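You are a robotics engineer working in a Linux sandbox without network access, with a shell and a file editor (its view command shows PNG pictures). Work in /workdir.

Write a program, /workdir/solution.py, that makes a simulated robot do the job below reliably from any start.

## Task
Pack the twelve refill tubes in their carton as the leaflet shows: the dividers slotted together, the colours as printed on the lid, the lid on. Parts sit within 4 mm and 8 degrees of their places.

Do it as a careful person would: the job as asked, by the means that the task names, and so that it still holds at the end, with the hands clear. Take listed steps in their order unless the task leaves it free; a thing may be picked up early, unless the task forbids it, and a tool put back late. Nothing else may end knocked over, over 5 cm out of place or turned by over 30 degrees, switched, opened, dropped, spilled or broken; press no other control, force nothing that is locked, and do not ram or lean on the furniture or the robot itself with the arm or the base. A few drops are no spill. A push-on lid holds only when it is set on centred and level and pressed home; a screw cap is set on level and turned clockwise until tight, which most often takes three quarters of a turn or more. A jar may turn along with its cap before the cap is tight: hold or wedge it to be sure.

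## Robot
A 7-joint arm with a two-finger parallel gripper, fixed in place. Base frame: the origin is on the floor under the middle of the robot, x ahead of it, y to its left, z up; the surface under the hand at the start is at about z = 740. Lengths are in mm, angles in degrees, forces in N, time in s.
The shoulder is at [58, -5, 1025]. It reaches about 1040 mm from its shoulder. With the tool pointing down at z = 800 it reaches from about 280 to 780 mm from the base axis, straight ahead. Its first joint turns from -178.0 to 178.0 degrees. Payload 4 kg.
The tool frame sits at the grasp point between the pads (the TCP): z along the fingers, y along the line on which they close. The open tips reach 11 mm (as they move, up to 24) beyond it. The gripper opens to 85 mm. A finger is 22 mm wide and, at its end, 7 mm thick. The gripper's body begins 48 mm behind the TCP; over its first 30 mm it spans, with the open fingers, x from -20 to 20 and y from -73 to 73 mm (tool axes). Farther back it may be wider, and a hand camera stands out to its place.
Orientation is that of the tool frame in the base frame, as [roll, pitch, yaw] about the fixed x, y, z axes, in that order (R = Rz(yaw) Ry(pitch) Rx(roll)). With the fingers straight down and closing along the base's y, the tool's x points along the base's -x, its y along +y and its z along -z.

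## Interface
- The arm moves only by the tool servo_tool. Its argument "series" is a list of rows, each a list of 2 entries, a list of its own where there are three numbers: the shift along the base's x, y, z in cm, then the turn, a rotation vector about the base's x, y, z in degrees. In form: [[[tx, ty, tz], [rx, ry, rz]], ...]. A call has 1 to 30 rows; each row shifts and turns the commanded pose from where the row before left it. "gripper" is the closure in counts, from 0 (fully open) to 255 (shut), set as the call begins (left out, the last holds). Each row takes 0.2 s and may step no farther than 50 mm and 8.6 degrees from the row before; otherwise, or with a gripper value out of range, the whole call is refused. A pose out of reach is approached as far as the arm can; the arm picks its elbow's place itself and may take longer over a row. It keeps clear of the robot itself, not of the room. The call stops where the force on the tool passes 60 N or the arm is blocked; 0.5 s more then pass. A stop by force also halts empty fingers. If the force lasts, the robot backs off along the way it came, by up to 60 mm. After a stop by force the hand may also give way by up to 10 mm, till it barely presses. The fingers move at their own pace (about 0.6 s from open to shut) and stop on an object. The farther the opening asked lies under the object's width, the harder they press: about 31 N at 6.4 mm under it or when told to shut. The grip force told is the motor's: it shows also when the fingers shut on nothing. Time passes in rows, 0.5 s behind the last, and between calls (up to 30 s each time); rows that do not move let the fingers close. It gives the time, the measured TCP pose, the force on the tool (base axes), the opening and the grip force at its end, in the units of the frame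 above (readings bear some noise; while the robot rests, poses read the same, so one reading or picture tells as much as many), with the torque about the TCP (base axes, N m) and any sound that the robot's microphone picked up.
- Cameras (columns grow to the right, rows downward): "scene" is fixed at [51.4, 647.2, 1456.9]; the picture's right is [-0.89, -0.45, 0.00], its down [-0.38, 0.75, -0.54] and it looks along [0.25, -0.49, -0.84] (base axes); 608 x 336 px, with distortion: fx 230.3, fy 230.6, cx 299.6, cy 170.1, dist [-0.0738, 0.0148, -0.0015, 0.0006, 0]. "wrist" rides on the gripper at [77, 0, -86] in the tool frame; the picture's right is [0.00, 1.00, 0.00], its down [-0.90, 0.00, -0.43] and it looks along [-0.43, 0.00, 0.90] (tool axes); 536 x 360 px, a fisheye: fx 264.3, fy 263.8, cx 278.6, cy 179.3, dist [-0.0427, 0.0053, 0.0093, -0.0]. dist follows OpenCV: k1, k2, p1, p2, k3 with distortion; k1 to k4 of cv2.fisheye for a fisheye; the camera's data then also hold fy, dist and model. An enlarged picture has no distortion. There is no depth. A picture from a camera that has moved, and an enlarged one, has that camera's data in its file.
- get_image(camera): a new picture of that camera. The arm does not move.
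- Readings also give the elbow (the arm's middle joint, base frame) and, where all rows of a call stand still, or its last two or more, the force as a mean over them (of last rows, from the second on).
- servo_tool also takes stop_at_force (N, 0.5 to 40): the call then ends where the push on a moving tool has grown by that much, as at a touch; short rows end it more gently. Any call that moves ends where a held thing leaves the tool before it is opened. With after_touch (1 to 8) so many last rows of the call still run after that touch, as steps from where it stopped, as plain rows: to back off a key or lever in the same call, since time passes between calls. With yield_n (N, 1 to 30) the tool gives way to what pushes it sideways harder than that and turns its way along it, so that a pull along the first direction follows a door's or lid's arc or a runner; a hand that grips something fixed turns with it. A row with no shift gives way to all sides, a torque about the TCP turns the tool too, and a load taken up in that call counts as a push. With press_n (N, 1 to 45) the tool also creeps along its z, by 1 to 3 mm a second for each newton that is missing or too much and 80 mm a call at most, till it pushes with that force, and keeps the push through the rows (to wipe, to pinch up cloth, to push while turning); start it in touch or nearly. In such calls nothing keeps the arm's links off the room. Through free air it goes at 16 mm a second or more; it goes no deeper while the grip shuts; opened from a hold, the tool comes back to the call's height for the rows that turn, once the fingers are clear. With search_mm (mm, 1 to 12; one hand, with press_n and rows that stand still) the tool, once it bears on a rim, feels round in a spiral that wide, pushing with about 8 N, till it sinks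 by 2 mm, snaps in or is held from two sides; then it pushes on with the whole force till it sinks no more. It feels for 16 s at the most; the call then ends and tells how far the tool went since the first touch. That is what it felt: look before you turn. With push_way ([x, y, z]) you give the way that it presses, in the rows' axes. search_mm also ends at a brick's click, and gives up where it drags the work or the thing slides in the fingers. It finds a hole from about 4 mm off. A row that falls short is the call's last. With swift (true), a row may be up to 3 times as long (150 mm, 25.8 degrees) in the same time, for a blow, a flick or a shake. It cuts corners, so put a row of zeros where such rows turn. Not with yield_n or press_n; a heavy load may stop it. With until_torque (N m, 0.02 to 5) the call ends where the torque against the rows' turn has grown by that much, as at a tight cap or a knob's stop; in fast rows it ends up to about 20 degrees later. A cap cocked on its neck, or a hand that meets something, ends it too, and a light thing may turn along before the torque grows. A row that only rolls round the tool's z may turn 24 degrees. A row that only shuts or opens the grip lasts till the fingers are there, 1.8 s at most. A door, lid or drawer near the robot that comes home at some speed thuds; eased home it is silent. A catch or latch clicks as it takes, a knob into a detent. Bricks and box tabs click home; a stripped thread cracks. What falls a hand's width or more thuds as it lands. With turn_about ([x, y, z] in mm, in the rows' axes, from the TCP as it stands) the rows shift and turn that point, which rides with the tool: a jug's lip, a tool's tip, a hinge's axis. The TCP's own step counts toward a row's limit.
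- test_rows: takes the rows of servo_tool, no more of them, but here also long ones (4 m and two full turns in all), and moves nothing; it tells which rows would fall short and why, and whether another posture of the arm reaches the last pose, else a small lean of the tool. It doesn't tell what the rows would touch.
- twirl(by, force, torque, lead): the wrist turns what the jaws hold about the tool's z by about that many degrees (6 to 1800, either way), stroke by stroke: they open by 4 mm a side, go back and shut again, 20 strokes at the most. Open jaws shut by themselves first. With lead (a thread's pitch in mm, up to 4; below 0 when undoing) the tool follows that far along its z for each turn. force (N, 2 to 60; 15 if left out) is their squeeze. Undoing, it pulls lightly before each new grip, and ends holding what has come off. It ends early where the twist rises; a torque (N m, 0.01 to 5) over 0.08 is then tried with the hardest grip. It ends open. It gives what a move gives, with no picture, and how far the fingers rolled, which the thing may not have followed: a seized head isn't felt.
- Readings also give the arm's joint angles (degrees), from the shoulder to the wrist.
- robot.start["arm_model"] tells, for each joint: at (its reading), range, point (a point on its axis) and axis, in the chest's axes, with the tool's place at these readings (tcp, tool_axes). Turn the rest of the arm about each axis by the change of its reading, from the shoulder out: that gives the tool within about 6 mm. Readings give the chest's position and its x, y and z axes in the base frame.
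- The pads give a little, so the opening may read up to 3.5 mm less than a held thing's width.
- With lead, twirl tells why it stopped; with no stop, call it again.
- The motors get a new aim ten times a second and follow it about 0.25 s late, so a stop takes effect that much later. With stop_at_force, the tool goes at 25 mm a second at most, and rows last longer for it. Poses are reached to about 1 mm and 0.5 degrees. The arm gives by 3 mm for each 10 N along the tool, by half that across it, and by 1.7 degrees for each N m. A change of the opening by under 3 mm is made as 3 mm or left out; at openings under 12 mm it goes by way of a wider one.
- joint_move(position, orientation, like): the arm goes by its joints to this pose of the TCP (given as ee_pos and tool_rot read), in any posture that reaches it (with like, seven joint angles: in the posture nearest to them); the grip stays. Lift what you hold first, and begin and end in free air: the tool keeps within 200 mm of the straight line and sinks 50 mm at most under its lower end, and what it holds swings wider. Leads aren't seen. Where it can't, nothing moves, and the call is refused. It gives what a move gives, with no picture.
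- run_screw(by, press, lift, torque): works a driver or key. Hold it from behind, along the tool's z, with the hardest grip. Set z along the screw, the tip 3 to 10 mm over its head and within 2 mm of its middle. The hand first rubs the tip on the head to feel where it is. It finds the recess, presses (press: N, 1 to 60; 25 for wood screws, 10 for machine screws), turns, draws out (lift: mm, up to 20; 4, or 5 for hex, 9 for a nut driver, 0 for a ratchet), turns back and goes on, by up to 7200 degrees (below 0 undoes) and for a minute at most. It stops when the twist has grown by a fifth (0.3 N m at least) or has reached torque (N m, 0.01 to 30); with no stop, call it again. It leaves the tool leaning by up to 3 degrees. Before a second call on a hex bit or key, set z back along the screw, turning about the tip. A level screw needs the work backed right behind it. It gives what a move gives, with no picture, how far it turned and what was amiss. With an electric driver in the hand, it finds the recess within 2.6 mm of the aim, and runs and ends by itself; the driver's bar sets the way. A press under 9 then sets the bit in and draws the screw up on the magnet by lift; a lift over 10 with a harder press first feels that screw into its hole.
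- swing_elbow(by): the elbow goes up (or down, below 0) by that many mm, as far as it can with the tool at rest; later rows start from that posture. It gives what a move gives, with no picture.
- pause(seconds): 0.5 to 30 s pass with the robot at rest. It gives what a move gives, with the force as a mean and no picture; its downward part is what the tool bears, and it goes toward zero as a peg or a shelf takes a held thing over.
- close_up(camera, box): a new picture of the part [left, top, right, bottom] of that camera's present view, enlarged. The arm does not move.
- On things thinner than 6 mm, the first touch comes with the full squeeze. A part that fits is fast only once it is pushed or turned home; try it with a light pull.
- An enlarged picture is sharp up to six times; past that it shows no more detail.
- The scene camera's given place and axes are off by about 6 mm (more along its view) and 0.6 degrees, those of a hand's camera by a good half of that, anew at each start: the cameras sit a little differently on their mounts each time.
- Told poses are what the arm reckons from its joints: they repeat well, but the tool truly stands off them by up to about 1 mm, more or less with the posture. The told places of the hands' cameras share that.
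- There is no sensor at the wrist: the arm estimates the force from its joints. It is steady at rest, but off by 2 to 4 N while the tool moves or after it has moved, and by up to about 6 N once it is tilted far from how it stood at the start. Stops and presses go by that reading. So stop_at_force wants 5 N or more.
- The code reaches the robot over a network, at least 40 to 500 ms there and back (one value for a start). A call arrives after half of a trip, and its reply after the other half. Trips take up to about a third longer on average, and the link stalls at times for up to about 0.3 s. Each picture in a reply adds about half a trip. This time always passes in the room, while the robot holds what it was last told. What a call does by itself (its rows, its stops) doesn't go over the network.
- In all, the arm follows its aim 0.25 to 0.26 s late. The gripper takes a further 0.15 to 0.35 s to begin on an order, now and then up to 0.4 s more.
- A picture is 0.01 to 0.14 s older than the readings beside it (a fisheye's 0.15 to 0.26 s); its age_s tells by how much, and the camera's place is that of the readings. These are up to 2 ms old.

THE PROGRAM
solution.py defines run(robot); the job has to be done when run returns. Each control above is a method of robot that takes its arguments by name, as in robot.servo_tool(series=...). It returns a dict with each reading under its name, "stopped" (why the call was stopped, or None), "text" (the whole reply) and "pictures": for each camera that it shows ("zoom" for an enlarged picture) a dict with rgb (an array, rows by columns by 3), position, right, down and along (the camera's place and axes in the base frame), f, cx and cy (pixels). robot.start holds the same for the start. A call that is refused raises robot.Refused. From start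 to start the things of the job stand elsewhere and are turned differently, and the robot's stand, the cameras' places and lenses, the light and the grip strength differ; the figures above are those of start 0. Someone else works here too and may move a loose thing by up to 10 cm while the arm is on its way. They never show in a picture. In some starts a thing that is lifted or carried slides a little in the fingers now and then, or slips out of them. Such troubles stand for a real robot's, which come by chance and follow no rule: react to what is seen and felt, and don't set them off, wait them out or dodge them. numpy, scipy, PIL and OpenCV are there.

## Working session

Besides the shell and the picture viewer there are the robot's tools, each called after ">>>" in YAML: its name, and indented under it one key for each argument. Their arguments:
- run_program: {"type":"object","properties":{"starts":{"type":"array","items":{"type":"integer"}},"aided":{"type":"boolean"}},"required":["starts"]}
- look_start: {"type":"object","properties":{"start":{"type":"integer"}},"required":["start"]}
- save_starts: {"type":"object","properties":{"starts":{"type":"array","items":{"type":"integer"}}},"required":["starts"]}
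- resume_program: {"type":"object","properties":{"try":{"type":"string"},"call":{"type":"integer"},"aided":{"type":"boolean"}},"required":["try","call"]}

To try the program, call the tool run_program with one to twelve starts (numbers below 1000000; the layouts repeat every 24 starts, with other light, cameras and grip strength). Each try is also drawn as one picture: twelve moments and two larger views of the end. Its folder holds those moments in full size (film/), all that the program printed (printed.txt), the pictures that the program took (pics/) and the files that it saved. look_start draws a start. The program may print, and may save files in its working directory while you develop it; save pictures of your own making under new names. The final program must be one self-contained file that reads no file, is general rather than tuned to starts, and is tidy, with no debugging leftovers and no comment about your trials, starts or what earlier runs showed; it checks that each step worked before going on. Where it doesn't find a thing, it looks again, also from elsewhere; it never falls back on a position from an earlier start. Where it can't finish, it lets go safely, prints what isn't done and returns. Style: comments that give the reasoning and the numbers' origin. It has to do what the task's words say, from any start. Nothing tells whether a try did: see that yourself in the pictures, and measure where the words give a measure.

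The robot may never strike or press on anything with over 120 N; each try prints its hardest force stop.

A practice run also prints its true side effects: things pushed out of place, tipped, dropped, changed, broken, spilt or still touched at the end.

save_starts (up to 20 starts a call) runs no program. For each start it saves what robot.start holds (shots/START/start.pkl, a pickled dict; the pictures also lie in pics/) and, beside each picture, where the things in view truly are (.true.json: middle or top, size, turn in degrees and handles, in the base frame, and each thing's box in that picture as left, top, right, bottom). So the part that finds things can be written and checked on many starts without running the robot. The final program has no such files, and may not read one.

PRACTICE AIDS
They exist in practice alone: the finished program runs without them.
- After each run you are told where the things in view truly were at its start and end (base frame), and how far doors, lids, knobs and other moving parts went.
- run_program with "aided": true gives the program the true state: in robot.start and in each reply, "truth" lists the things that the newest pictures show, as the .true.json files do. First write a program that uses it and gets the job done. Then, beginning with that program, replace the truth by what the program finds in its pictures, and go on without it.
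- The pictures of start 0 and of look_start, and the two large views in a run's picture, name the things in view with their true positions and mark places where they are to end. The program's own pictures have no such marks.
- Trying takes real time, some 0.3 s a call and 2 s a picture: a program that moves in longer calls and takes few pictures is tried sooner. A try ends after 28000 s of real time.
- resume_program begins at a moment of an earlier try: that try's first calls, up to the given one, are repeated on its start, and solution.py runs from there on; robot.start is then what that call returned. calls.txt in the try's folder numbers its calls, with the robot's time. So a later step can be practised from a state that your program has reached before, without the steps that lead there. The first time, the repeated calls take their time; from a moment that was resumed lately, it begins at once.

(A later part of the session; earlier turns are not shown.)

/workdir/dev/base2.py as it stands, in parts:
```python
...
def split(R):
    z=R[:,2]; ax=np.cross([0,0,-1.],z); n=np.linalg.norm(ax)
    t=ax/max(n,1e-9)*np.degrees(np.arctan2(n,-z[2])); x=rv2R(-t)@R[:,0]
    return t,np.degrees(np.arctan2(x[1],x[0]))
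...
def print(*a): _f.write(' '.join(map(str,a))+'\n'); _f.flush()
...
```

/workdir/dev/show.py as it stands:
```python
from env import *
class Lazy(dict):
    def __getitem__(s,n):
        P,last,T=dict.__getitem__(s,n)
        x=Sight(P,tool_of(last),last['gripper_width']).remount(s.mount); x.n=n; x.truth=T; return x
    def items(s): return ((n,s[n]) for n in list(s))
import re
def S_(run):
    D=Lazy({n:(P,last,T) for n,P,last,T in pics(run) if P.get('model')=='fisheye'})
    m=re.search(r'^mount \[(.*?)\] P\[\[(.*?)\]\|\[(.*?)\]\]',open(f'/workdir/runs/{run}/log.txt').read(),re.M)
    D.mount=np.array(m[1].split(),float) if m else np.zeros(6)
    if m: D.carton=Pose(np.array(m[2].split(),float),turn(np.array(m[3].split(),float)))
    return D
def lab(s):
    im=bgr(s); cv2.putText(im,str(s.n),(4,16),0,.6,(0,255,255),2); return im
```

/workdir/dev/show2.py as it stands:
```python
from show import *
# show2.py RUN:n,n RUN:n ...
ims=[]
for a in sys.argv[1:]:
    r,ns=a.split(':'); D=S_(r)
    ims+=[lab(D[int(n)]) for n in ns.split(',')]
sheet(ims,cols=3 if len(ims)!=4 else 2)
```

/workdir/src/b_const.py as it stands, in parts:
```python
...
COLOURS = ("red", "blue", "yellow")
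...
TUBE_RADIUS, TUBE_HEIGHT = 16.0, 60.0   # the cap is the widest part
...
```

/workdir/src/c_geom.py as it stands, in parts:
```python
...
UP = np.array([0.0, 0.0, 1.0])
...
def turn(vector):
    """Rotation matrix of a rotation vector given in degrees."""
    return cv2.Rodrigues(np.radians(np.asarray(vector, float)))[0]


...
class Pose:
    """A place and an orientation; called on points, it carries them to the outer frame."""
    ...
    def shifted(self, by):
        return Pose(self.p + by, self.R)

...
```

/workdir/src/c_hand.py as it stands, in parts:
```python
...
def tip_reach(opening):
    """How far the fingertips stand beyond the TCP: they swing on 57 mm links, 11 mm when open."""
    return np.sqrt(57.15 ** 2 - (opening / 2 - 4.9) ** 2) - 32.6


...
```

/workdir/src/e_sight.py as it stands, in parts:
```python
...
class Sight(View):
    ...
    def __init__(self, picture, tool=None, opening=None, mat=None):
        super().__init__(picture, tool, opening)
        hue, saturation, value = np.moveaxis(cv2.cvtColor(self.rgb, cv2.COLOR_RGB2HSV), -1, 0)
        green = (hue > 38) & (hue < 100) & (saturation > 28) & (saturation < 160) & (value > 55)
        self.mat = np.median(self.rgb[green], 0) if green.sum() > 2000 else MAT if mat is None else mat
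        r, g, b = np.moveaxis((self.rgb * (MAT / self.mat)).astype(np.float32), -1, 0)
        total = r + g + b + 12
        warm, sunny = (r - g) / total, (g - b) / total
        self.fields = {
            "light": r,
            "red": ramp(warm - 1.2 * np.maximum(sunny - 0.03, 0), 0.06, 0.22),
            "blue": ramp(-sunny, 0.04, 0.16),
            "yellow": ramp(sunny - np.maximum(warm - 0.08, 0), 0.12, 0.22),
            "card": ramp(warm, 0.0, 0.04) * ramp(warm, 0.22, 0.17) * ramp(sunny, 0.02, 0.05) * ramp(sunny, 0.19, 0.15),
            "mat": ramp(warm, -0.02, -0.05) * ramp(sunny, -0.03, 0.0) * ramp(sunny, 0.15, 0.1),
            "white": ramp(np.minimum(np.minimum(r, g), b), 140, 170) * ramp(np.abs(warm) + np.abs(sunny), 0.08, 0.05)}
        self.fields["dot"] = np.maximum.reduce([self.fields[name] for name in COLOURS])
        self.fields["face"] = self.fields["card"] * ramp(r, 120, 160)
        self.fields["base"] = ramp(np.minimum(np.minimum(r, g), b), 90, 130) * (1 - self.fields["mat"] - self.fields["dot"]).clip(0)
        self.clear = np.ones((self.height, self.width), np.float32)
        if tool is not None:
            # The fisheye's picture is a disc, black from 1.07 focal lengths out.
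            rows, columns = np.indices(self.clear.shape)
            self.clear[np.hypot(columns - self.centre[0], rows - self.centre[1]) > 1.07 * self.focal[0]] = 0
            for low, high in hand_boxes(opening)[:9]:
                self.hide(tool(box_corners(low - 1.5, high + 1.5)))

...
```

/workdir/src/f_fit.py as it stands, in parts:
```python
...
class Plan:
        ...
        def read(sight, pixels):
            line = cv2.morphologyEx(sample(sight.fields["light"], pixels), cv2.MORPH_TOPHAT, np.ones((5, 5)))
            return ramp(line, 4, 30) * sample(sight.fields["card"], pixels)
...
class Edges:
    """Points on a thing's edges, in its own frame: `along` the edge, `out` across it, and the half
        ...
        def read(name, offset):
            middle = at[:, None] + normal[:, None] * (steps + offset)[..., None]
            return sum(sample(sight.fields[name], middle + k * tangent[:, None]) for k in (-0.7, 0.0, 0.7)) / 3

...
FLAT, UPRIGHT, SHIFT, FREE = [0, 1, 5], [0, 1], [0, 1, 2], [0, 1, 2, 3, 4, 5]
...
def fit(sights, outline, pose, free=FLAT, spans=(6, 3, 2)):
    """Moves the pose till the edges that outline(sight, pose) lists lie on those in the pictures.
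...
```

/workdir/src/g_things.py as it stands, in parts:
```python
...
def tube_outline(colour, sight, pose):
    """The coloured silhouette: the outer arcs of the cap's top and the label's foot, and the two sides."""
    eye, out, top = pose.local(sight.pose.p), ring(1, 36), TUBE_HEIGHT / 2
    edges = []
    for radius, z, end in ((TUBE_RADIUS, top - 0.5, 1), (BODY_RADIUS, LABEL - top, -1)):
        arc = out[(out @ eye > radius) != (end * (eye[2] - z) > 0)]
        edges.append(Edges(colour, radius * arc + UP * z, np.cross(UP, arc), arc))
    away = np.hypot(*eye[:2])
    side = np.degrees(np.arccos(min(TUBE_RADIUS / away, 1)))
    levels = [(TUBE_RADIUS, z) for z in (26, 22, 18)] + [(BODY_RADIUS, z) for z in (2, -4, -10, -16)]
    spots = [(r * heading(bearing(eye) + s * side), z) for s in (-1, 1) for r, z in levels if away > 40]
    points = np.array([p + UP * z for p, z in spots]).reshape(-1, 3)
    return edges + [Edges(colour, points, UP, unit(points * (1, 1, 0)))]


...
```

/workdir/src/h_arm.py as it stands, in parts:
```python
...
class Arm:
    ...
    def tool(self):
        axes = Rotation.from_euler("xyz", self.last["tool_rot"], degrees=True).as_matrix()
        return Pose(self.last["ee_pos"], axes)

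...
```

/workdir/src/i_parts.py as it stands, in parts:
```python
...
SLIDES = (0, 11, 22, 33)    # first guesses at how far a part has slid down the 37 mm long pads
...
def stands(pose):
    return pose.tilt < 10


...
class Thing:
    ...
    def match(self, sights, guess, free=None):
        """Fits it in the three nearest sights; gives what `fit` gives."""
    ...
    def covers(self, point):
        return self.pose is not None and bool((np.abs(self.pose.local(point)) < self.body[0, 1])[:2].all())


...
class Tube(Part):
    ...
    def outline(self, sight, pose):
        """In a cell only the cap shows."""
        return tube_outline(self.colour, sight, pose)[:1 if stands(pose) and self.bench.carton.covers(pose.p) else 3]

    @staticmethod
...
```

```bash
cd /workdir && python3 - <<'E'
def sub(path, a, b, n=1):
    s=open(path).read(); assert a in s,(path,a); open(path,'w').write(s.replace(a,b,n))
sub('src/e_sight.py','''        self.fields["dot"] =''','''        # A blurred colour reaches far into a dark ground; weighted by its brightness, it ends at the true edge.
        self.fields.update({"lit " + name: self.fields[name] * np.maximum(r, b) / 100 for name in COLOURS})
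        self.fields["dot"] =''')
sub('src/g_things.py','edges.append(Edges(colour, radius','edges.append(Edges("lit " + colour, radius')
sub('src/g_things.py','return edges + [Edges(colour, points','return edges + [Edges("lit " + colour, points')
sub('src/i_parts.py','''        return tube_outline(self.colour, sight, pose)[:1 if stands(pose) and self.bench.carton.covers(pose.p) else 3]
''','''        carton = self.bench.carton
        in_cell = stands(pose) and carton.covers(pose.p) and pose.p[2] < carton.pose.p[2] + TUBE_HEIGHT
        return tube_outline(self.colour, sight, pose)[:1 if in_cell else 3]
''')
E
cd dev; cat > t12.py <<'E'
from show import *
MOUNT={'015_start0':[2,-.64,-3.7,.01,.29,.11],'015_start5':[2.27,.86,5.29,-.04,-.23,-.25]}
def ft(s,b,col):
    out=[]
    for dz in SLIDES:
        p,a,v=fit([s],lambda s,p:tube_outline(col,s,p),b.shifted(-UP*dz),SHIFT,(10,4,2))
        out.append((a.sum(),p,a,v))
    return max(out,key=lambda o:o[0])[1:]
for r in MOUNT:
    D=S_(r); D.mount=np.array(MOUNT[r]); E=[]
    for n,s in D.items():
        if not 28<s.opening<33: continue
        b=s.tool((0,0,tip_reach(32)-10))
        t=min([t for t in s.truth if 'refill tube' in t['name']],key=lambda t:np.linalg.norm(np.array(t['centre'])-b))
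        c=np.array(t['centre']); p,a,v=ft(s,Pose(b),t['name'].split()[0]); d=(c-b)@s.tool.R; e=(p.p-c)@s.tool.R
        if d[2]>3 or np.abs(e).max()>2.5: print(r,n,t['name'][:4],'slide',d,'err',e,a,v)
for r in ('016_start5','016_start4','016_start23'):
    D=S_(r); o=[]
    for l in open(f'/workdir/runs/{r}/log.txt'):
        m=re.match(r'HELD (\d+) (.*) tube P\[\[(.*)\]\|\[(.*)\]\]',l)
        if not m: continue
        s=D[int(m[1])]; b=Pose(np.array(m[3].split(),float),turn(np.array(m[4].split(),float)))
        p,a,v=ft(s,b,m[2]); print(r,m[1],m[2],(p.p-b.p)@s.tool.R,a,v)
E
python3 t12.py
```

```text
015_start0 7 red  slide [ 0.39 -0.26 10.14] err [-0.06  0.9   0.18] [11 16  3] [12 16  4]
015_start0 54 red  slide [ 2.72 -0.45  7.34] err [0.05 0.58 0.07] [10 16  2] [11 16  4]
015_start0 101 red  slide [-1.06  0.43 22.24] err [ 0.49 -0.   -0.35] [12 16  5] [12 16  6]
015_start0 176 red  slide [-1.09 -0.18 21.23] err [ 0.05  0.71 -0.02] [12 16  4] [12 16  5]
015_start0 242 red  slide [-0.14 -0.06  3.84] err [ 0.35  0.55 -0.13] [ 9 15  3] [10 15  4]
015_start0 289 red  slide [ 1.77 -0.22  9.94] err [-0.28  0.68  0.13] [11 16  2] [11 16  4]
015_start0 318 red  slide [-0.02  0.61 10.33] err [-0.29 -0.23  0.75] [11 16  3] [12 16  4]
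015_start0 337 red  slide [1.26 0.36 8.34] err [-0.31  0.66  0.11] [ 9 16  3] [11 16  4]
015_start5 7 yell slide [-1.16  0.26  0.43] err [-2.37 -0.31  5.24] [ 0 15  3] [ 5 15  3]
015_start5 16 yell slide [-1.07  0.43 -0.06] err [-3.08 -0.47  5.33] [ 0 15  2] [ 2 15  3]
015_start5 25 yell slide [-1.72  0.17 -1.15] err [-0.92 -0.37  5.09] [ 0 15  2] [ 1 15  3]
015_start5 42 blue slide [-1.26  0.35 -0.46] err [-1.46 -0.33  2.6 ] [ 0 14  2] [ 0 14  2]
015_start5 51 blue slide [ 0.49 -0.52 23.04] err [ 0.06  0.72 -0.99] [11 15  6] [11 15  7]
015_start5 61 blue slide [ 0.89 -0.98  0.54] err [-1.5   0.97  2.81] [ 0 14  2] [ 2 15  2]
015_start5 70 blue slide [ 1.47 -0.24 -0.06] err [-1.44  0.36  2.69] [ 0 14  2] [ 3 15  2]
015_start5 80 blue slide [ 1.48 -0.05  0.14] err [-2.76  0.27  3.76] [ 0 14  2] [ 4 15  2]
015_start5 89 blue slide [ 0.88 -0.51 -0.46] err [-1.36  1.04  2.95] [ 0 14  1] [ 1 15  1]
015_start5 108 blue slide [ 0.45 -0.62  0.04] err [-2.29  0.76  3.31] [ 0 14  2] [ 2 14  2]
015_start5 118 blue slide [ 1.21 -0.02  0.04] err [-2.19  0.36  3.42] [ 0 14  2] [ 2 15  2]
015_start5 136 blue slide [1.71 0.45 0.45] err [-1.49 -0.27  2.52] [ 0 14  2] [ 3 15  2]
015_start5 145 blue slide [ 2.12 -0.86 -0.46] err [-1.92  0.95  2.69] [ 0 14  2] [ 3 15  2]
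015_start5 155 blue slide [ 1.35 -1.12 18.94] err [-0.92  0.07  0.14] [ 4 15  4] [11 15  6]
015_start5 174 blue slide [-0.04 -0.33  0.44] err [-1.36  0.56  3.38] [ 0 14  2] [ 4 15  2]
015_start5 183 blue slide [ 0.02 -0.11  0.24] err [-1.23  0.29  3.03] [ 0 14  2] [ 3 15  2]
015_start5 193 blue slide [ 7.2  -0.98 34.96] err [  1.26   1.13 -20.76] [0 9 5] [ 9 15  8]
015_start5 222 blue slide [ 0.9  -0.57  0.03] err [-1.43  0.79  3.  ] [ 0 14  2] [ 4 15  2]
015_start5 232 blue slide [-0.83  0.04 22.03] err [ 0.13  0.07 -0.9 ] [10 13  5] [11 15  6]
015_start5 260 blue slide [ 0.07 -0.07 -0.46] err [-2.48  0.44  4.56] [ 0 14  2] [ 3 15  2]
015_start5 270 blue slide [ 0.2  -0.59 -0.46] err [-1.39  0.9   3.46] [ 0 14  2] [ 3 15  2]
015_start5 335 blue slide [ 0.06 -0.85 -0.96] err [-1.44  0.84  3.15] [ 0 14  2] [ 1 14  2]
016_start5 128 red [ 0.85  1.32 -0.8 ] [ 9 15  3] [10 15  4]
016_start5 144 blue [-0.78  0.04  1.23] [11 14  2] [11 15  4]
016_start5 160 yellow [-1.25 -0.38  1.12] [ 8 13  2] [11 15  4]
016_start5 176 yellow [-1.88  0.12 -0.07] [ 4 14  4] [10 15  4]
016_start5 192 red [ 0.33  0.7  -0.54] [ 6 15  3] [10 15  4]
016_start5 195 red [ 15.04   0.53 -13.2 ] [10 15  3] [10 15  3]
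016_start5 211 blue [-0.48 -0.27  3.84] [10 14  4] [11 16  5]
016_start5 213 blue [ 4.95  0.25 -3.63] [ 9 15  5] [11 15  5]
016_start5 241 blue [-0.47 -0.45  2.15] [10 16  5] [11 16  7]
016_start5 243 blue [11.37  0.43 -7.8 ] [10 16  6] [11 16  7]
016_start5 296 blue [-0.41  0.1   0.22] [10 16  3] [11 16  4]
016_start5 312 blue [-0.4   0.06  0.73] [11 14  4] [11 15  4]
016_start5 328 red [ 0.77 -0.12 -0.25] [11 14  4] [11 16  5]
016_start5 344 yellow [-0.58 -1.02  0.66] [10 15  4] [11 15  5]
016_start5 360 yellow [-0.07 -0.01  0.63] [10 15  3] [11 15  5]
016_start5 376 blue [-0.62 -0.09  0.44] [11 15  3] [11 15  4]
016_start5 392 red [-0.26 -0.56  0.56] [ 9 15  3] [11 16  4]
016_start4 131 blue [-0.15  0.78 -0.67] [ 7 14  4] [11 15  4]
016_start4 133 blue [-5.99 -0.58  5.74] [12  8  0] [14 17  7]
016_start4 135 blue [-5.55 -1.32  5.89] [12  7  0] [15 17  8]
016_start4 157 red [-0.31  0.51 -1.18] [ 8 14  2] [10 15  5]
016_start4 173 yellow [-0.2   0.37 -0.07] [10 15  5] [10 15  5]
016_start4 189 yellow [-0.39 -0.43 -0.07] [10 13  4] [10 15  5]
016_start4 205 blue [-0.62  0.83  0.26] [17  0  0] [18  0  0]
016_start4 227 red [ 0.71  1.1  -0.87] [ 9 15  3] [11 15  4]
016_start4 243 red [ 0.84  0.86 -1.41] [ 9 15  2] [11 15  3]
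016_start4 245 red [ 14.17  -1.01 -11.33] [11 15  2] [11 15  3]
016_start4 267 blue [-0.21  0.33  0.32] [11 15  3] [11 15  5]
016_start4 283 yellow [-1.07  0.67  0.98] [ 8 15  5] [11 15  5]
016_start4 299 yellow [-0.9   0.13  0.98] [ 8 14  3] [11 15  4]
016_start4 315 red [ 0.08  0.23 -0.06] [10 14  2] [11 15  4]
016_start4 331 blue [-1.14  1.03  0.59] [11 15  3] [11 15  4]
016_start23 344 blue [-0.83  0.18  0.9 ] [11 15  4] [11 15  5]
016_start23 360 red [ 0.04  1.06 -0.41] [10 14  1] [10 15  5]
016_start23 376 yellow [-0.54 -0.3  -0.12] [ 7 15  3] [10 15  5]
016_start23 392 yellow [0.5  0.34 0.09] [ 7 15  5] [10 15  5]
016_start23 408 blue [0.03 0.21 0.83] [10 15  5] [10 15  5]
016_start23 433 blue [-0.36  0.26  0.95] [10 15  4] [10 15  5]
016_start23 470 blue [-0.5  -0.46  0.97] [10 15  4] [10 15  5]
016_start23 472 blue [ 6.14 -0.09 -5.13] [10 15  3] [10 15  5]
016_start23 488 red [0.34 0.79 0.26] [ 6 16  4] [11 16  5]
016_start23 504 red [-0.31 -0.12 -0.36] [10 14  5] [10 15  5]
016_start23 526 blue [-0.63  0.58  0.51] [10 13  4] [10 15  5]
016_start23 542 yellow [-1.89 -0.78  5.12] [ 7 15  4] [10 15  5]
016_start23 558 yellow [-0.4   0.47  0.43] [10 15  5] [10 15  5]
016_start23 574 red [-0.22  0.47 -0.38] [10 13  2] [10 15  5]
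016_start23 576 red [ 8.95  0.2  -7.08] [10 15  4] [10 15  5]
016_start23 592 blue [-0.14  0.45  0.85] [ 9 15  5] [11 16  5]
016_start23 594 blue [ 6.74 -0.28 -6.37] [10 15  5] [11 16  5]
```

```bash
cd /workdir && grep -n -A42 '^inspect' runs/016_start4/log.txt | grep -v 'fit.*tube' | cut -c1-190; cd dev; python3 show2.py 016_start4:345,348,353,384
```

```text
674:inspect [[2.1, 1.0], [6.0, 5.0], [2.7, 0.0], [0.8, 0.8], [0.8, 0.0], [2.7, 0.8], [4.8, 5.7], [0.8, 0.7], [2.4, 0.4], [1.0, 0.5], [0.1, 1.0], [1.9, 0.7]]
675-plan red tube P[[236.8 437.  773.6]|[ 0.  0. 38.]] inf None None
676-plan blue tube P[[216.8 464.3 773.6]|[ 0.  0. 38.]] inf None None
677-plan lid P[[291.8 844.4 767.6]|[  0.    0.  132.9]] 19.5 [-19. -31.   0.] [-11.39   5.21  33.75]
678-TAKE lid P[[291.8 844.4 767.6]|[  0.    0.  132.9]] True
679-  #344 servo 11  t612 295.3 832.5 885.1 | 159 -29 133 F 0 0 0 w 36.0 g0 q 66 68 -11 30 -7 49 63 
680-  #345 get_image wrist
681-  fit lid [-0.31  0.48  0.  ] [ 0.    0.   -0.19] [ 0  0  0  6 12 12  0 11 11 11 12 12] [ 0  0  0 11 12 12  0 12 11 11 12 12] True
682-  #346 servo 2  t614 295.5 832.1 884.9 | 158 -30 132 F 0 0 -1 w 36.0 g0 q 66 67 -11 32 -7 47 63 
683-  #347 servo 23 stop=8 t619 295.8 831.9 801.0 | 158 -30 132 F 0 0 0 w 36.0 g0 q 65 72 -12 36 -7 38 66 
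684-  #348 get_image wrist
685-  fit lid [-0.33  0.06  0.  ] [0.   0.   0.08] [ 0  0  0  7 12 12  0  0  2  9 12 12] [ 0  0  0  9 12 12  0  0  2  9 12 12] True
686-  #349 servo 1 grip=255 t620 295.8 832.1 801.2 | 158 -30 132 F 0 1 0 w 18.0 g36 q 65 72 -12 37 -7 38 66 
687-  #350 servo 10  t623 296.3 832.0 903.4 | 158 -30 132 F 0 0 -2 w 18.0 g36 q 66 66 -11 30 -6 50 62 
688-  #351 servo 19  t627 436.8 431.8 923.0 | 159 -30 37 F 1 1 0 w 18.0 g37 q 102 45 61 98 -16 34 -13 
689-  #352 swing 0 by=300 t630 437.2 431.6 923.1 | 159 -30 37 F 1 2 0 w 18.0 g37 q 82 34 25 97 30 36 -53 out of reach, approached as far as the arm can: row 1
690-  #353 get_image wrist
691-HELD 353 lid P[[449.1 434.8 889.5]|[ 0.2  0.1 38. ]]
692-  fit lid [  3.69  -6.12 -18.11] [ -8.96 -14.64  -2.6 ] [0 0 0 4 1 1 0 0 0 0 0 2] [ 0  0  2 12 12 12  0  1  0  9 12 12] False
693-  fit lid [ 5.86 -2.32 -8.54] [-10.79  13.63  -9.55] [0 0 0 0 2 0 0 0 0 0 0 0] [ 0  0  3 12 12 12  0  0  3 12 12 12] False
694-  fit lid [ 5.3  -5.32 -7.23] [-11.7   13.01 -12.16] [0 0 0 0 0 0 0 0 0 0 0 0] [ 0  0  3 12 12 12  0  0  3 12 12 12] False
695-  fit lid [-0.29  5.06  0.21] [ 18.79   1.51 -11.05] [ 0  0  1 12  7  4  0  0  0  3  4  4] [ 0  0  1 12 12 12  0  0  0  7 12 12] False
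696-  fit lid [-0.29  1.63 10.58] [ 18.71   1.51 -11.07] [ 0  0  1 12  8  4  0  0  0  4  5  4] [ 0  0  1 12 12 12  0  0  0  7 12 12] False
697-  fit lid [2.2  0.08 5.18] [14.44 -6.13 -6.27] [0 0 0 4 1 1 0 0 0 2 0 2] [ 0  0  2 12 12 12  0  0  0  9 12 12] False
698-  fit carton [-0.25  0.07  0.  ] [0.   0.   0.21] [18 24  0 24] [18 24  0 24] True
699-  #354 servo 8  t633 304.6 518.8 923.1 | 158 -30 38 F 1 0 0 w 18.0 g36 q 97 40 23 86 27 51 -63 
700-  #355 servo 21 stop=8 t636 305.1 519.1 871.0 | 158 -30 37 F 0 0 0 w 18.0 g36 q 97 44 24 89 27 45 -67 stopped in row 16: the force on the tool changed by as much as was asked; the comman
701-left lid 0.00 24.3
702-  #356 servo 4  t638 305.0 518.6 903.6 | 159 -30 37 F 0 1 -1 w 18.0 g36 q 97 41 23 88 27 48 -65 
703-PRINT Again: the lid missed its place, 24 mm short of home
704-SET DOWN lid P[[291.8 844.4 767.6]|[  0.    0.  132.9]] 0.00
705-  #357 servo 15  t641 296.0 832.6 903.7 | 158 -30 133 F 1 0 0 w 18.0 g37 q 59 71 -47 30 34 51 49 
706-  #358 swing 0 by=300 t644 295.6 832.6 903.4 | 158 -30 133 F 1 0 -1 w 18.0 g37 q 59 71 -46 30 32 51 50 out of reach, approached as far as the arm can: row 1
707-  #359 get_image wrist
708-  #360 servo 2  t645 295.3 833.0 903.0 | 158 -29 133 F 1 0 0 w 18.0 g36 q 60 71 -46 29 33 53 50 
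709-  #361 servo 27 stop=8 t651 296.6 832.8 801.1 | 159 -30 132 F 0 2 1 w 18.0 g36 q 58 77 -44 35 33 41 50 
710-left 1.5
711-  #362 servo 1 grip=165 t652 296.4 833.0 798.7 | 159 -30 132 F -1 0 -1 w 30.4 g0 q 58 77 -44 35 33 41 50 
712-  #363 servo 7  t654 296.0 832.7 861.2 | 159 -30 132 F 0 0 -2 w 30.4 g0 q 58 73 -45 33 31 47 50 
713-  #364 get_image wrist
714-  fit lid [-0.55 -1.49  0.  ] [  0.     0.   -10.66] [0 0 1 2 2 1 0 6 9 6 3 3] [ 0  0  2 12 12 12  0  6  9  9 12 12] False
715-  #365 servo 15  t658 318.6 394.9 1060.2 | 179 -25 57 F 0 0 0 w 30.4 g0 q 28 7 -31 102 6 45 -5 
716-  #366 get_image wrist
```

View /workdir/tmp/a.png

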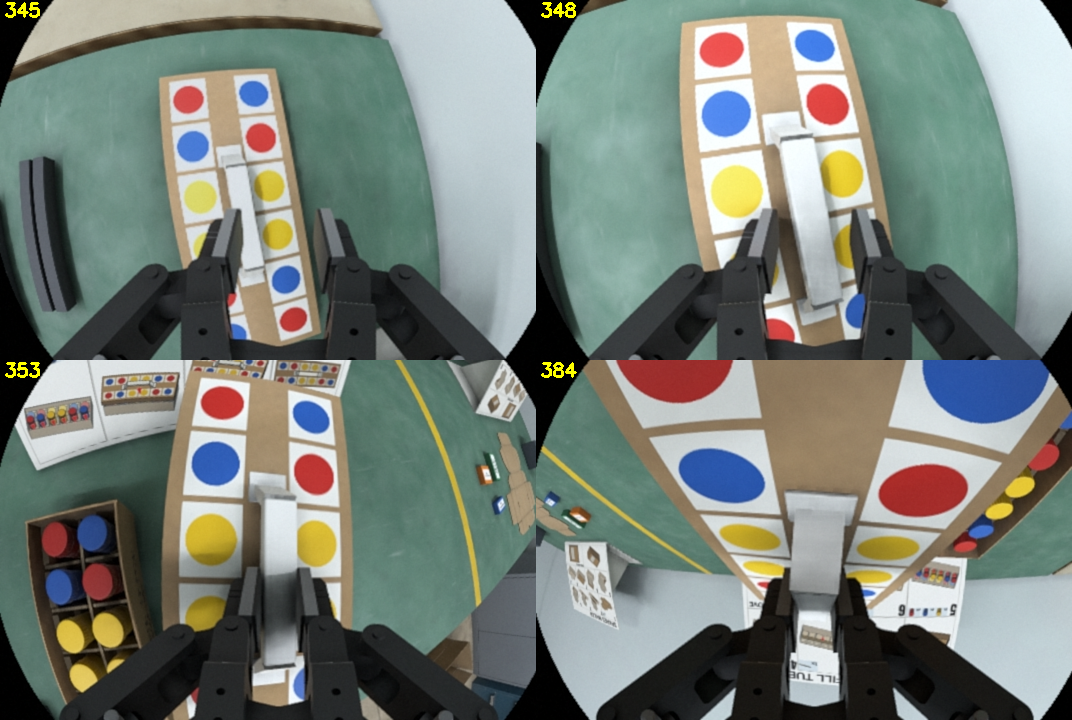

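```bash
cd /workdir && grep -v '^  #.*\(servo\|swing\)' runs/016_start23/log.txt | awk '/HELD 408/{f=1} f' | grep -v '^  fit.*tube.*\] \[[0-9 ]* [0-9 ]* [0-9 ]*\] \[.*True' | grep -v '^plan' | head -150 | cut -c1-150
```

```text
HELD 408 blue tube P[[ 390.9 -530.5  872.6]|[ 0.4 -0.   6.3]]
  fit blue tube [-2.15  3.29 -6.01] [0. 0. 0.] [10] [11] True
  fit blue tube [0. 0. 0.] [0. 0. 0.] [0] [10] False
  fit blue tube [0. 0. 0.] [0. 0. 0.] [0] [13] False
  fit blue tube [-1.75  4.55  2.31] [0. 0. 0.] [0] [15] False
  fit carton [ 0.21 -0.52  0.  ] [0.   0.   0.02] [30 41 24  5] [30 43 24  5] True
left blue tube 11.0 9.2
  #411 get_image wrist
  fit carton [-36.18  -0.04   0.  ] [0.   0.   0.04] [19 28  0  0] [19 30  0  0] False
PRINT Again: the blue tube missed its place, 9 mm short of home
SET DOWN blue tube P[[-113.9 -555.1  771.4]|[  0.   0. -50.]] 0.00
  #414 get_image wrist
  fit yellow tube [ 3.08 -0.82  0.  ] [0. 0. 0.] [0 1 3] [20 16 14] False
  fit yellow tube [ 4.64 -2.7   0.  ] [0. 0. 0.] [0 1 1] [21 15 14] False
left 1.5
  #419 get_image wrist
  #421 get_image wrist
search carton P[[ 457.6 -511.8  741.4]|[  0.    0.  177.5]] 0.67
  fit carton [-0.38  0.64  0.  ] [ 0.    0.   -1.28] [37 43 24 24] [37 43 24 24] True
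TAKE blue tube P[[-114.  -556.5  771.4]|[  0.   0. -50.]] True
  #424 get_image wrist
  fit yellow tube [ 3.26 -2.93  0.  ] [0. 0. 0.] [0 0 2] [20 16 14] False
  fit yellow tube [-11.81  -0.02   0.  ] [0. 0. 0.] [3 0 0] [24 13  0] False
PRINT Again: the blue tube was not where it had been seen
TAKE blue tube P[[-114.1 -556.5  771.4]|[0. 0. 0.]] True
  #426 get_image wrist
  fit yellow tube [  8.52 -12.59   0.  ] [0. 0. 0.] [1 0 1] [20 16 14] False
  #429 get_image wrist
  #433 get_image wrist
HELD 433 blue tube P[[ 390.6 -530.   873.7]|[-0.2 -0.3 56.1]]
  fit blue tube [ 1.2   4.1  -6.11] [0. 0. 0.] [10] [11] True
  fit blue tube [0. 0. 0.] [0. 0. 0.] [0] [10] False
  fit blue tube [0. 0. 0.] [0. 0. 0.] [0] [14] False
  fit blue tube [2.35 4.55 2.43] [0. 0. 0.] [0] [15] False
  fit carton [-1.29  0.11  0.  ] [0.   0.   0.08] [30 40 24  0] [30 43 24  6] True
left blue tube 11.0 9.0
  #436 get_image wrist
  fit carton [-34.17  -0.14   0.  ] [ 0.  0. -0.] [20 26  0  0] [20 28  0  0] False
PRINT Again: the blue tube missed its place, 9 mm short of home
SET DOWN blue tube P[[-113.9 -555.1  771.4]|[0. 0. 0.]] 0.00
  #439 get_image wrist
  fit yellow tube [2.89 1.   0.  ] [0. 0. 0.] [0 1 3] [21 16 14] False
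  fit yellow tube [-1.56  0.13  0.  ] [0. 0. 0.] [0 0 0] [21 15 14] False
left 1.4
  #444 get_image wrist
  #446 get_image wrist
search carton P[[ 459.1 -512.2  741.4]|[  0.    0.  177.5]] 0.67
  fit carton [0.85 0.48 0.  ] [ 0.    0.   -1.28] [36 43 24 24] [36 43 24 24] True
TAKE blue tube P[[-114.9 -555.7  771.4]|[0. 0. 0.]] True
  #449 get_image wrist
  fit yellow tube [ 3.72 -0.41  0.  ] [0. 0. 0.] [0 1 3] [20 16 14] False
  fit yellow tube [ 4.39 -1.11  0.  ] [0. 0. 0.] [0 1 1] [21 15 14] False
  #452 get_image wrist
PRINT Again: the blue tube slipped out of the fingers
  #456 get_image wrist
search carton P[[ 458.  -512.   741.4]|[  0.    0.  177.5]] 0.48
  fit carton [-0.7   0.48  0.  ] [ 0.    0.   -1.28] [33 43 24 10] [33 43 24 10] True
  #458 get_image wrist
  #460 get_image wrist
TAKE blue tube P[[-118.5 -564.6  771.4]|[0. 0. 0.]] True
  #463 get_image wrist
  fit yellow tube [ 1.63 -1.81  0.  ] [0. 0. 0.] [1 0 1] [21 16 14] False
  #466 get_image wrist
  #470 get_image wrist
HELD 470 blue tube P[[ 392.1 -529.9  872.8]|[-0.2 -0.  56.2]]
  fit blue tube [ 1.98  5.15 -7.4 ] [0. 0. 0.] [10] [11] True
  fit blue tube [0. 0. 0.] [0. 0. 0.] [0] [10] False
  fit blue tube [ 0.66 -0.38  0.03] [0. 0. 0.] [1] [12] False
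  fit blue tube [1.07 4.05 2.4 ] [0. 0. 0.] [2] [14] False
in hand [ 1.98  5.15 -7.4 ] [0. 0. 0.]
  fit carton [1.24 0.15 0.  ] [ 0.    0.   -0.01] [29 40 24  8] [30 43 24  9] True
  #472 get_image wrist
HELD 472 blue tube P[[ 390.2 -530.8  873.3]|[ 0.2  0.2 26. ]]
  fit blue tube [-2.05 -5.16  6.76] [0. 0. 0.] [10] [11] True
  fit blue tube [0. 0. 0.] [0. 0. 0.] [0] [13] False
  fit blue tube [ 0.51 -0.29  0.02] [0. 0. 0.] [1] [14] False
  fit blue tube [ 1.95 -0.14  0.46] [0. 0. 0.] [2] [16] False
  fit carton [-0.38 -0.07  0.  ] [0.   0.   0.06] [12 39 24 13] [12 43 24 13] True
left blue tube 16.0 13.2
  #475 get_image wrist
  fit carton [ 0.24 -0.32  0.  ] [ 0.    0.   -0.01] [10 38 24  4] [10 41 24  4] True
  #478 get_image wrist
  fit blue tube [-1.58 -3.55  0.  ] [0. 0. 0.] [11] [21] True
placed [-0.41  3.87  0.  ]
TAKE red tube P[[  35.6 -307.7  771.4]|[0. 0. 0.]] True
  #481 get_image wrist
  #484 get_image wrist
  #488 get_image wrist
HELD 488 red tube P[[ 346.6 -527.8  873.6]|[-0.5 -0.1 86.2]]
  fit red tube [  2.31 -28.61  25.61] [0. 0. 0.] [4] [7] False
  fit red tube [-0.89 -0.52 -0.57] [0. 0. 0.] [1] [11] False
  fit red tube [0. 0. 0.] [0. 0. 0.] [0] [12] False
  fit red tube [-0.91  2.82  2.82] [0. 0. 0.] [1] [15] False
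  fit carton [-0.08  0.35  0.  ] [ 0.    0.   -0.18] [24 23  0 11] [24 23  0 11] True
left red tube 30.0 28.8
  #491 get_image wrist
  fit carton [1.36 0.5  0.  ] [0.   0.   0.08] [20 15  0  0] [20 16  0  0] False
  #494 get_image wrist
  fit red tube [-1.2   1.43  0.  ] [0. 0. 0.] [17] [21] True
placed [1.43 1.2  0.  ]
TAKE red tube P[[ 114.2 -410.2  771.4]|[0. 0. 0.]] True
  #497 get_image wrist
  #500 get_image wrist
  #504 get_image wrist
HELD 504 red tube P[[ 569.5 -498.2  872.9]|[-0.3 -0.  26.1]]
  fit red tube [-3.55  1.92 -4.51] [0. 0. 0.] [11] [11] True
  fit red tube [0. 0. 0.] [0. 0. 0.] [0] [11] False
  fit red tube [0. 0. 0.] [0. 0. 0.] [0] [14] False
  fit red tube [-7.45  4.63  4.25] [0. 0. 0.] [0] [15] False
  fit carton [-0.34 -0.17  0.  ] [0.   0.   0.13] [ 8 11 24  0] [10 11 24  0] True
left red tube 31.0 30.1
  #507 get_image wrist
  fit carton [ 0.36 -0.38  0.  ] [ 0.    0.   -0.13] [ 2  5 18  0] [ 2  5 18  0] False
  #510 get_image wrist
  fit red tube [-1.51 -1.31  0.  ] [0. 0. 0.] [8] [18] False
placed False
  #512 get_image wrist
search carton P[[ 458.  -512.1  741.4]|[  0.    0.  177.5]] 0.65
  fit carton [-0.37  0.42  0.  ] [ 0.    0.   -1.22] [36 43 24 24] [36 43 24 24] True
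  #514 get_image wrist
  #516 get_image wrist
  fit red tube [-3.39  5.86  0.  ] [0. 0. 0.] [26] [39] True
TAKE blue tube P[[ 281.1 -455.   771.4]|[0. 0. 0.]] True
  #519 get_image wrist
  #522 get_image wrist
  #526 get_image wrist
HELD 526 blue tube P[[ 526.4 -494.5  873.6]|[ -0.1  -0.1 106.7]]
  fit blue tube [-1.18  0.38 -1.08] [0. 0. 0.] [10] [11] True
  fit blue tube [0. 0. 0.] [0. 0. 0.] [0] [10] False
  fit blue tube [0. 0. 0.] [0. 0. 0.] [0] [11] False
  fit blue tube [-5.54  9.23  5.59] [0. 0. 0.] [0] [15] False
  fit carton [ 0.18 -0.42  0.  ] [ 0.    0.   -0.08] [29 10 24  0] [29 10 24  0] True
left blue tube 11.0 9.3
  #529 get_image wrist
  fit carton [-0.05  1.01  0.  ] [0.   0.   0.02] [13  1 24  0] [14  1 24  0] True
  #532 get_image wrist
  fit blue tube [-1.23  0.48  0.  ] [0. 0. 0.] [18] [20] True
placed [0.03 1.32 0.  ]
TAKE yellow tube P[[ 554.2 -294.4  771.4]|[0. 0. 0.]] True
  #535 get_image wrist
  #538 get_image wrist
  fit yellow tube [-0.36  0.13  0.  ] [0. 0. 0.] [ 4 15 11] [17 15 11] False
  #542 get_image wrist
HELD 542 yellow tube P[[ 481.6 -490.9  873.5]|[-0.3 -0.2 76.1]]
  fit yellow tube [-0.11  0.29 -3.72] [0. 0. 0.] [8] [11] True
  fit yellow tube [-0.62  0.63  6.5 ] [0. 0. 0.] [7] [11] False
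  fit yellow tube [0. 0. 0.] [0. 0. 0.] [0] [14] False
  fit yellow tube [-5.68  4.04  3.47] [0. 0. 0.] [0] [15] False
  fit carton [-0.03  0.15  0.  ] [ 0.    0.   -0.13] [36 15 24  0] [36 15 24  0] True
left yellow tube 11.0 9.0
```

```bash
cd /workdir && grep -v '^  #.*\(swing\)' runs/016_start23/log.txt | awk '/HELD 594/{f=1} f' | grep -v '^  fit.*tube.*\] \[[0-9 ]* [0-9 ]* [0-9 ]*\] \[.*True' | grep -n 'inspect\|TAKE\|PRINT\|plan\|hunt' | head -24 | cut -c1-200;  grep -v '^  #.*\(swing\)' runs/016_start23/log.txt | grep -m1 -B12 'red tube was not between' | cut -c1-200
```

```text
36:inspect [[2.5, 4.2], [2.1, 1.2], [0.6, 1.1], None, [4.4, 4.5], [0.3, 5.1], [0.8, 0.6], [0.7, 1.4], [0.0, 1.2], [0.1, 1.9], None, [0.3, 1.5]]
37:plan red tube P[[ 571.4 -502.1  774.4]|[ 0.   0.  -3.8]] inf None None
38:plan blue tube P[[ 353.8 -487.9  774.4]|[ 0.   0.  -3.8]] inf None None
39:plan blue tube P[[ 390.  -535.6  774.4]|[ 0.   0.  -3.8]] inf None None
137:plan red tube P[[ 391.6 -493.7  774.4]|[ 0.   0.  -3.8]] 31.4 [0. 0. 0.] [ 0.    0.   47.46]
138:TAKE red tube P[[ 391.6 -493.7  774.4]|[ 0.   0.  -3.8]] True
146:PRINT Again: the red tube was not between the fingers
184:plan red tube P[[ 392.4 -493.1  774.4]|[ 0.   0.  -3.8]] 31.4 [0. 0. 0.] [ 0.    0.   47.46]
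185:TAKE red tube P[[ 392.4 -493.1  774.4]|[ 0.   0.  -3.8]] True
193:PRINT Again: the red tube was not between the fingers
231:plan red tube P[[ 392.1 -493.6  774.4]|[ 0.   0.  -3.8]] 31.4 [0. 0. 0.] [ 0.    0.   47.46]
232:TAKE red tube P[[ 392.1 -493.6  774.4]|[ 0.   0.  -3.8]] True
240:PRINT Again: the red tube was not between the fingers
278:plan red tube P[[ 391.1 -493.7  774.4]|[ 0.   0.  -3.8]] 31.4 [0. 0. 0.] [ 0.    0.   47.46]
279:TAKE red tube P[[ 391.1 -493.7  774.4]|[ 0.   0.  -3.8]] True
287:PRINT Again: the red tube was not between the fingers
325:plan red tube P[[ 391.7 -493.6  774.4]|[ 0.   0.  -3.8]] 31.4 [0. 0. 0.] [ 0.    0.   47.46]
326:TAKE red tube P[[ 391.7 -493.6  774.4]|[ 0.   0.  -3.8]] True
334:PRINT Again: the red tube was not between the fingers
372:plan red tube P[[ 391.3 -495.3  774.4]|[ 0.   0.  -3.8]] 31.4 [0. 0. 0.] [ 0.    0.   47.46]
373:TAKE red tube P[[ 391.3 -495.3  774.4]|[ 0.   0.  -3.8]] True
378:PRINT Again: something stood too near the red tube
398:inspect [[2.5, 4.0], [2.2, 1.4], [0.7, 1.2], None, [3.9, 4.1], [0.1, 5.3], [0.9, 0.5], [0.8, 1.2], [0.1, 1.0], [0.1, 1.7], [0.9, 0.6], None]
399:plan red tube P[[ 571.3 -501.7  774.4]|[ 0.   0.  -3.8]] inf None None
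  #677 servo 5  t1243 376.1 -363.2 1061.7 | 179 -27 -49 F 0 0 0 w 36.5 g0 q -33 5 16 104 -2 43 2 
  #678 get_image wrist
  fit red tube [1.54 7.74 0.  ] [0. 0. 0.] [23] [39] True
plan red tube P[[ 391.6 -493.7  774.4]|[ 0.   0.  -3.8]] 31.4 [0. 0. 0.] [ 0.    0.   47.46]
TAKE red tube P[[ 391.6 -493.7  774.4]|[ 0.   0.  -3.8]] True
  #679 servo 8  t1251 391.4 -494.9 862.0 | -179 0 -53 F 0 0 0 w 36.5 g0 q -50 48 12 68 -10 65 9 
  #680 get_image wrist
  fit red tube [-3.05  1.99  0.  ] [0. 0. 0.] [16] [20] True
  fit red tube [0. 0. 0.] [0. 0. 0.] [16] [20] True
  #681 servo 2  t1252 389.0 -490.6 862.6 | -179 0 -54 F 0 0 1 w 36.5 g0 q -50 47 12 69 -10 64 9 
  #682 servo 12 stop=8 t1255 389.2 -492.9 826.1 | 179 0 -54 F 1 1 6 w 36.7 g1 q -50 49 12 71 -10 58 9 
  #683 servo 4  t1257 388.4 -491.9 848.2 | 179 0 -54 F 0 0 0 w 36.5 g0 q -50 48 12 70 -10 61 9 
PRINT Again: the red tube was not between the fingers
```

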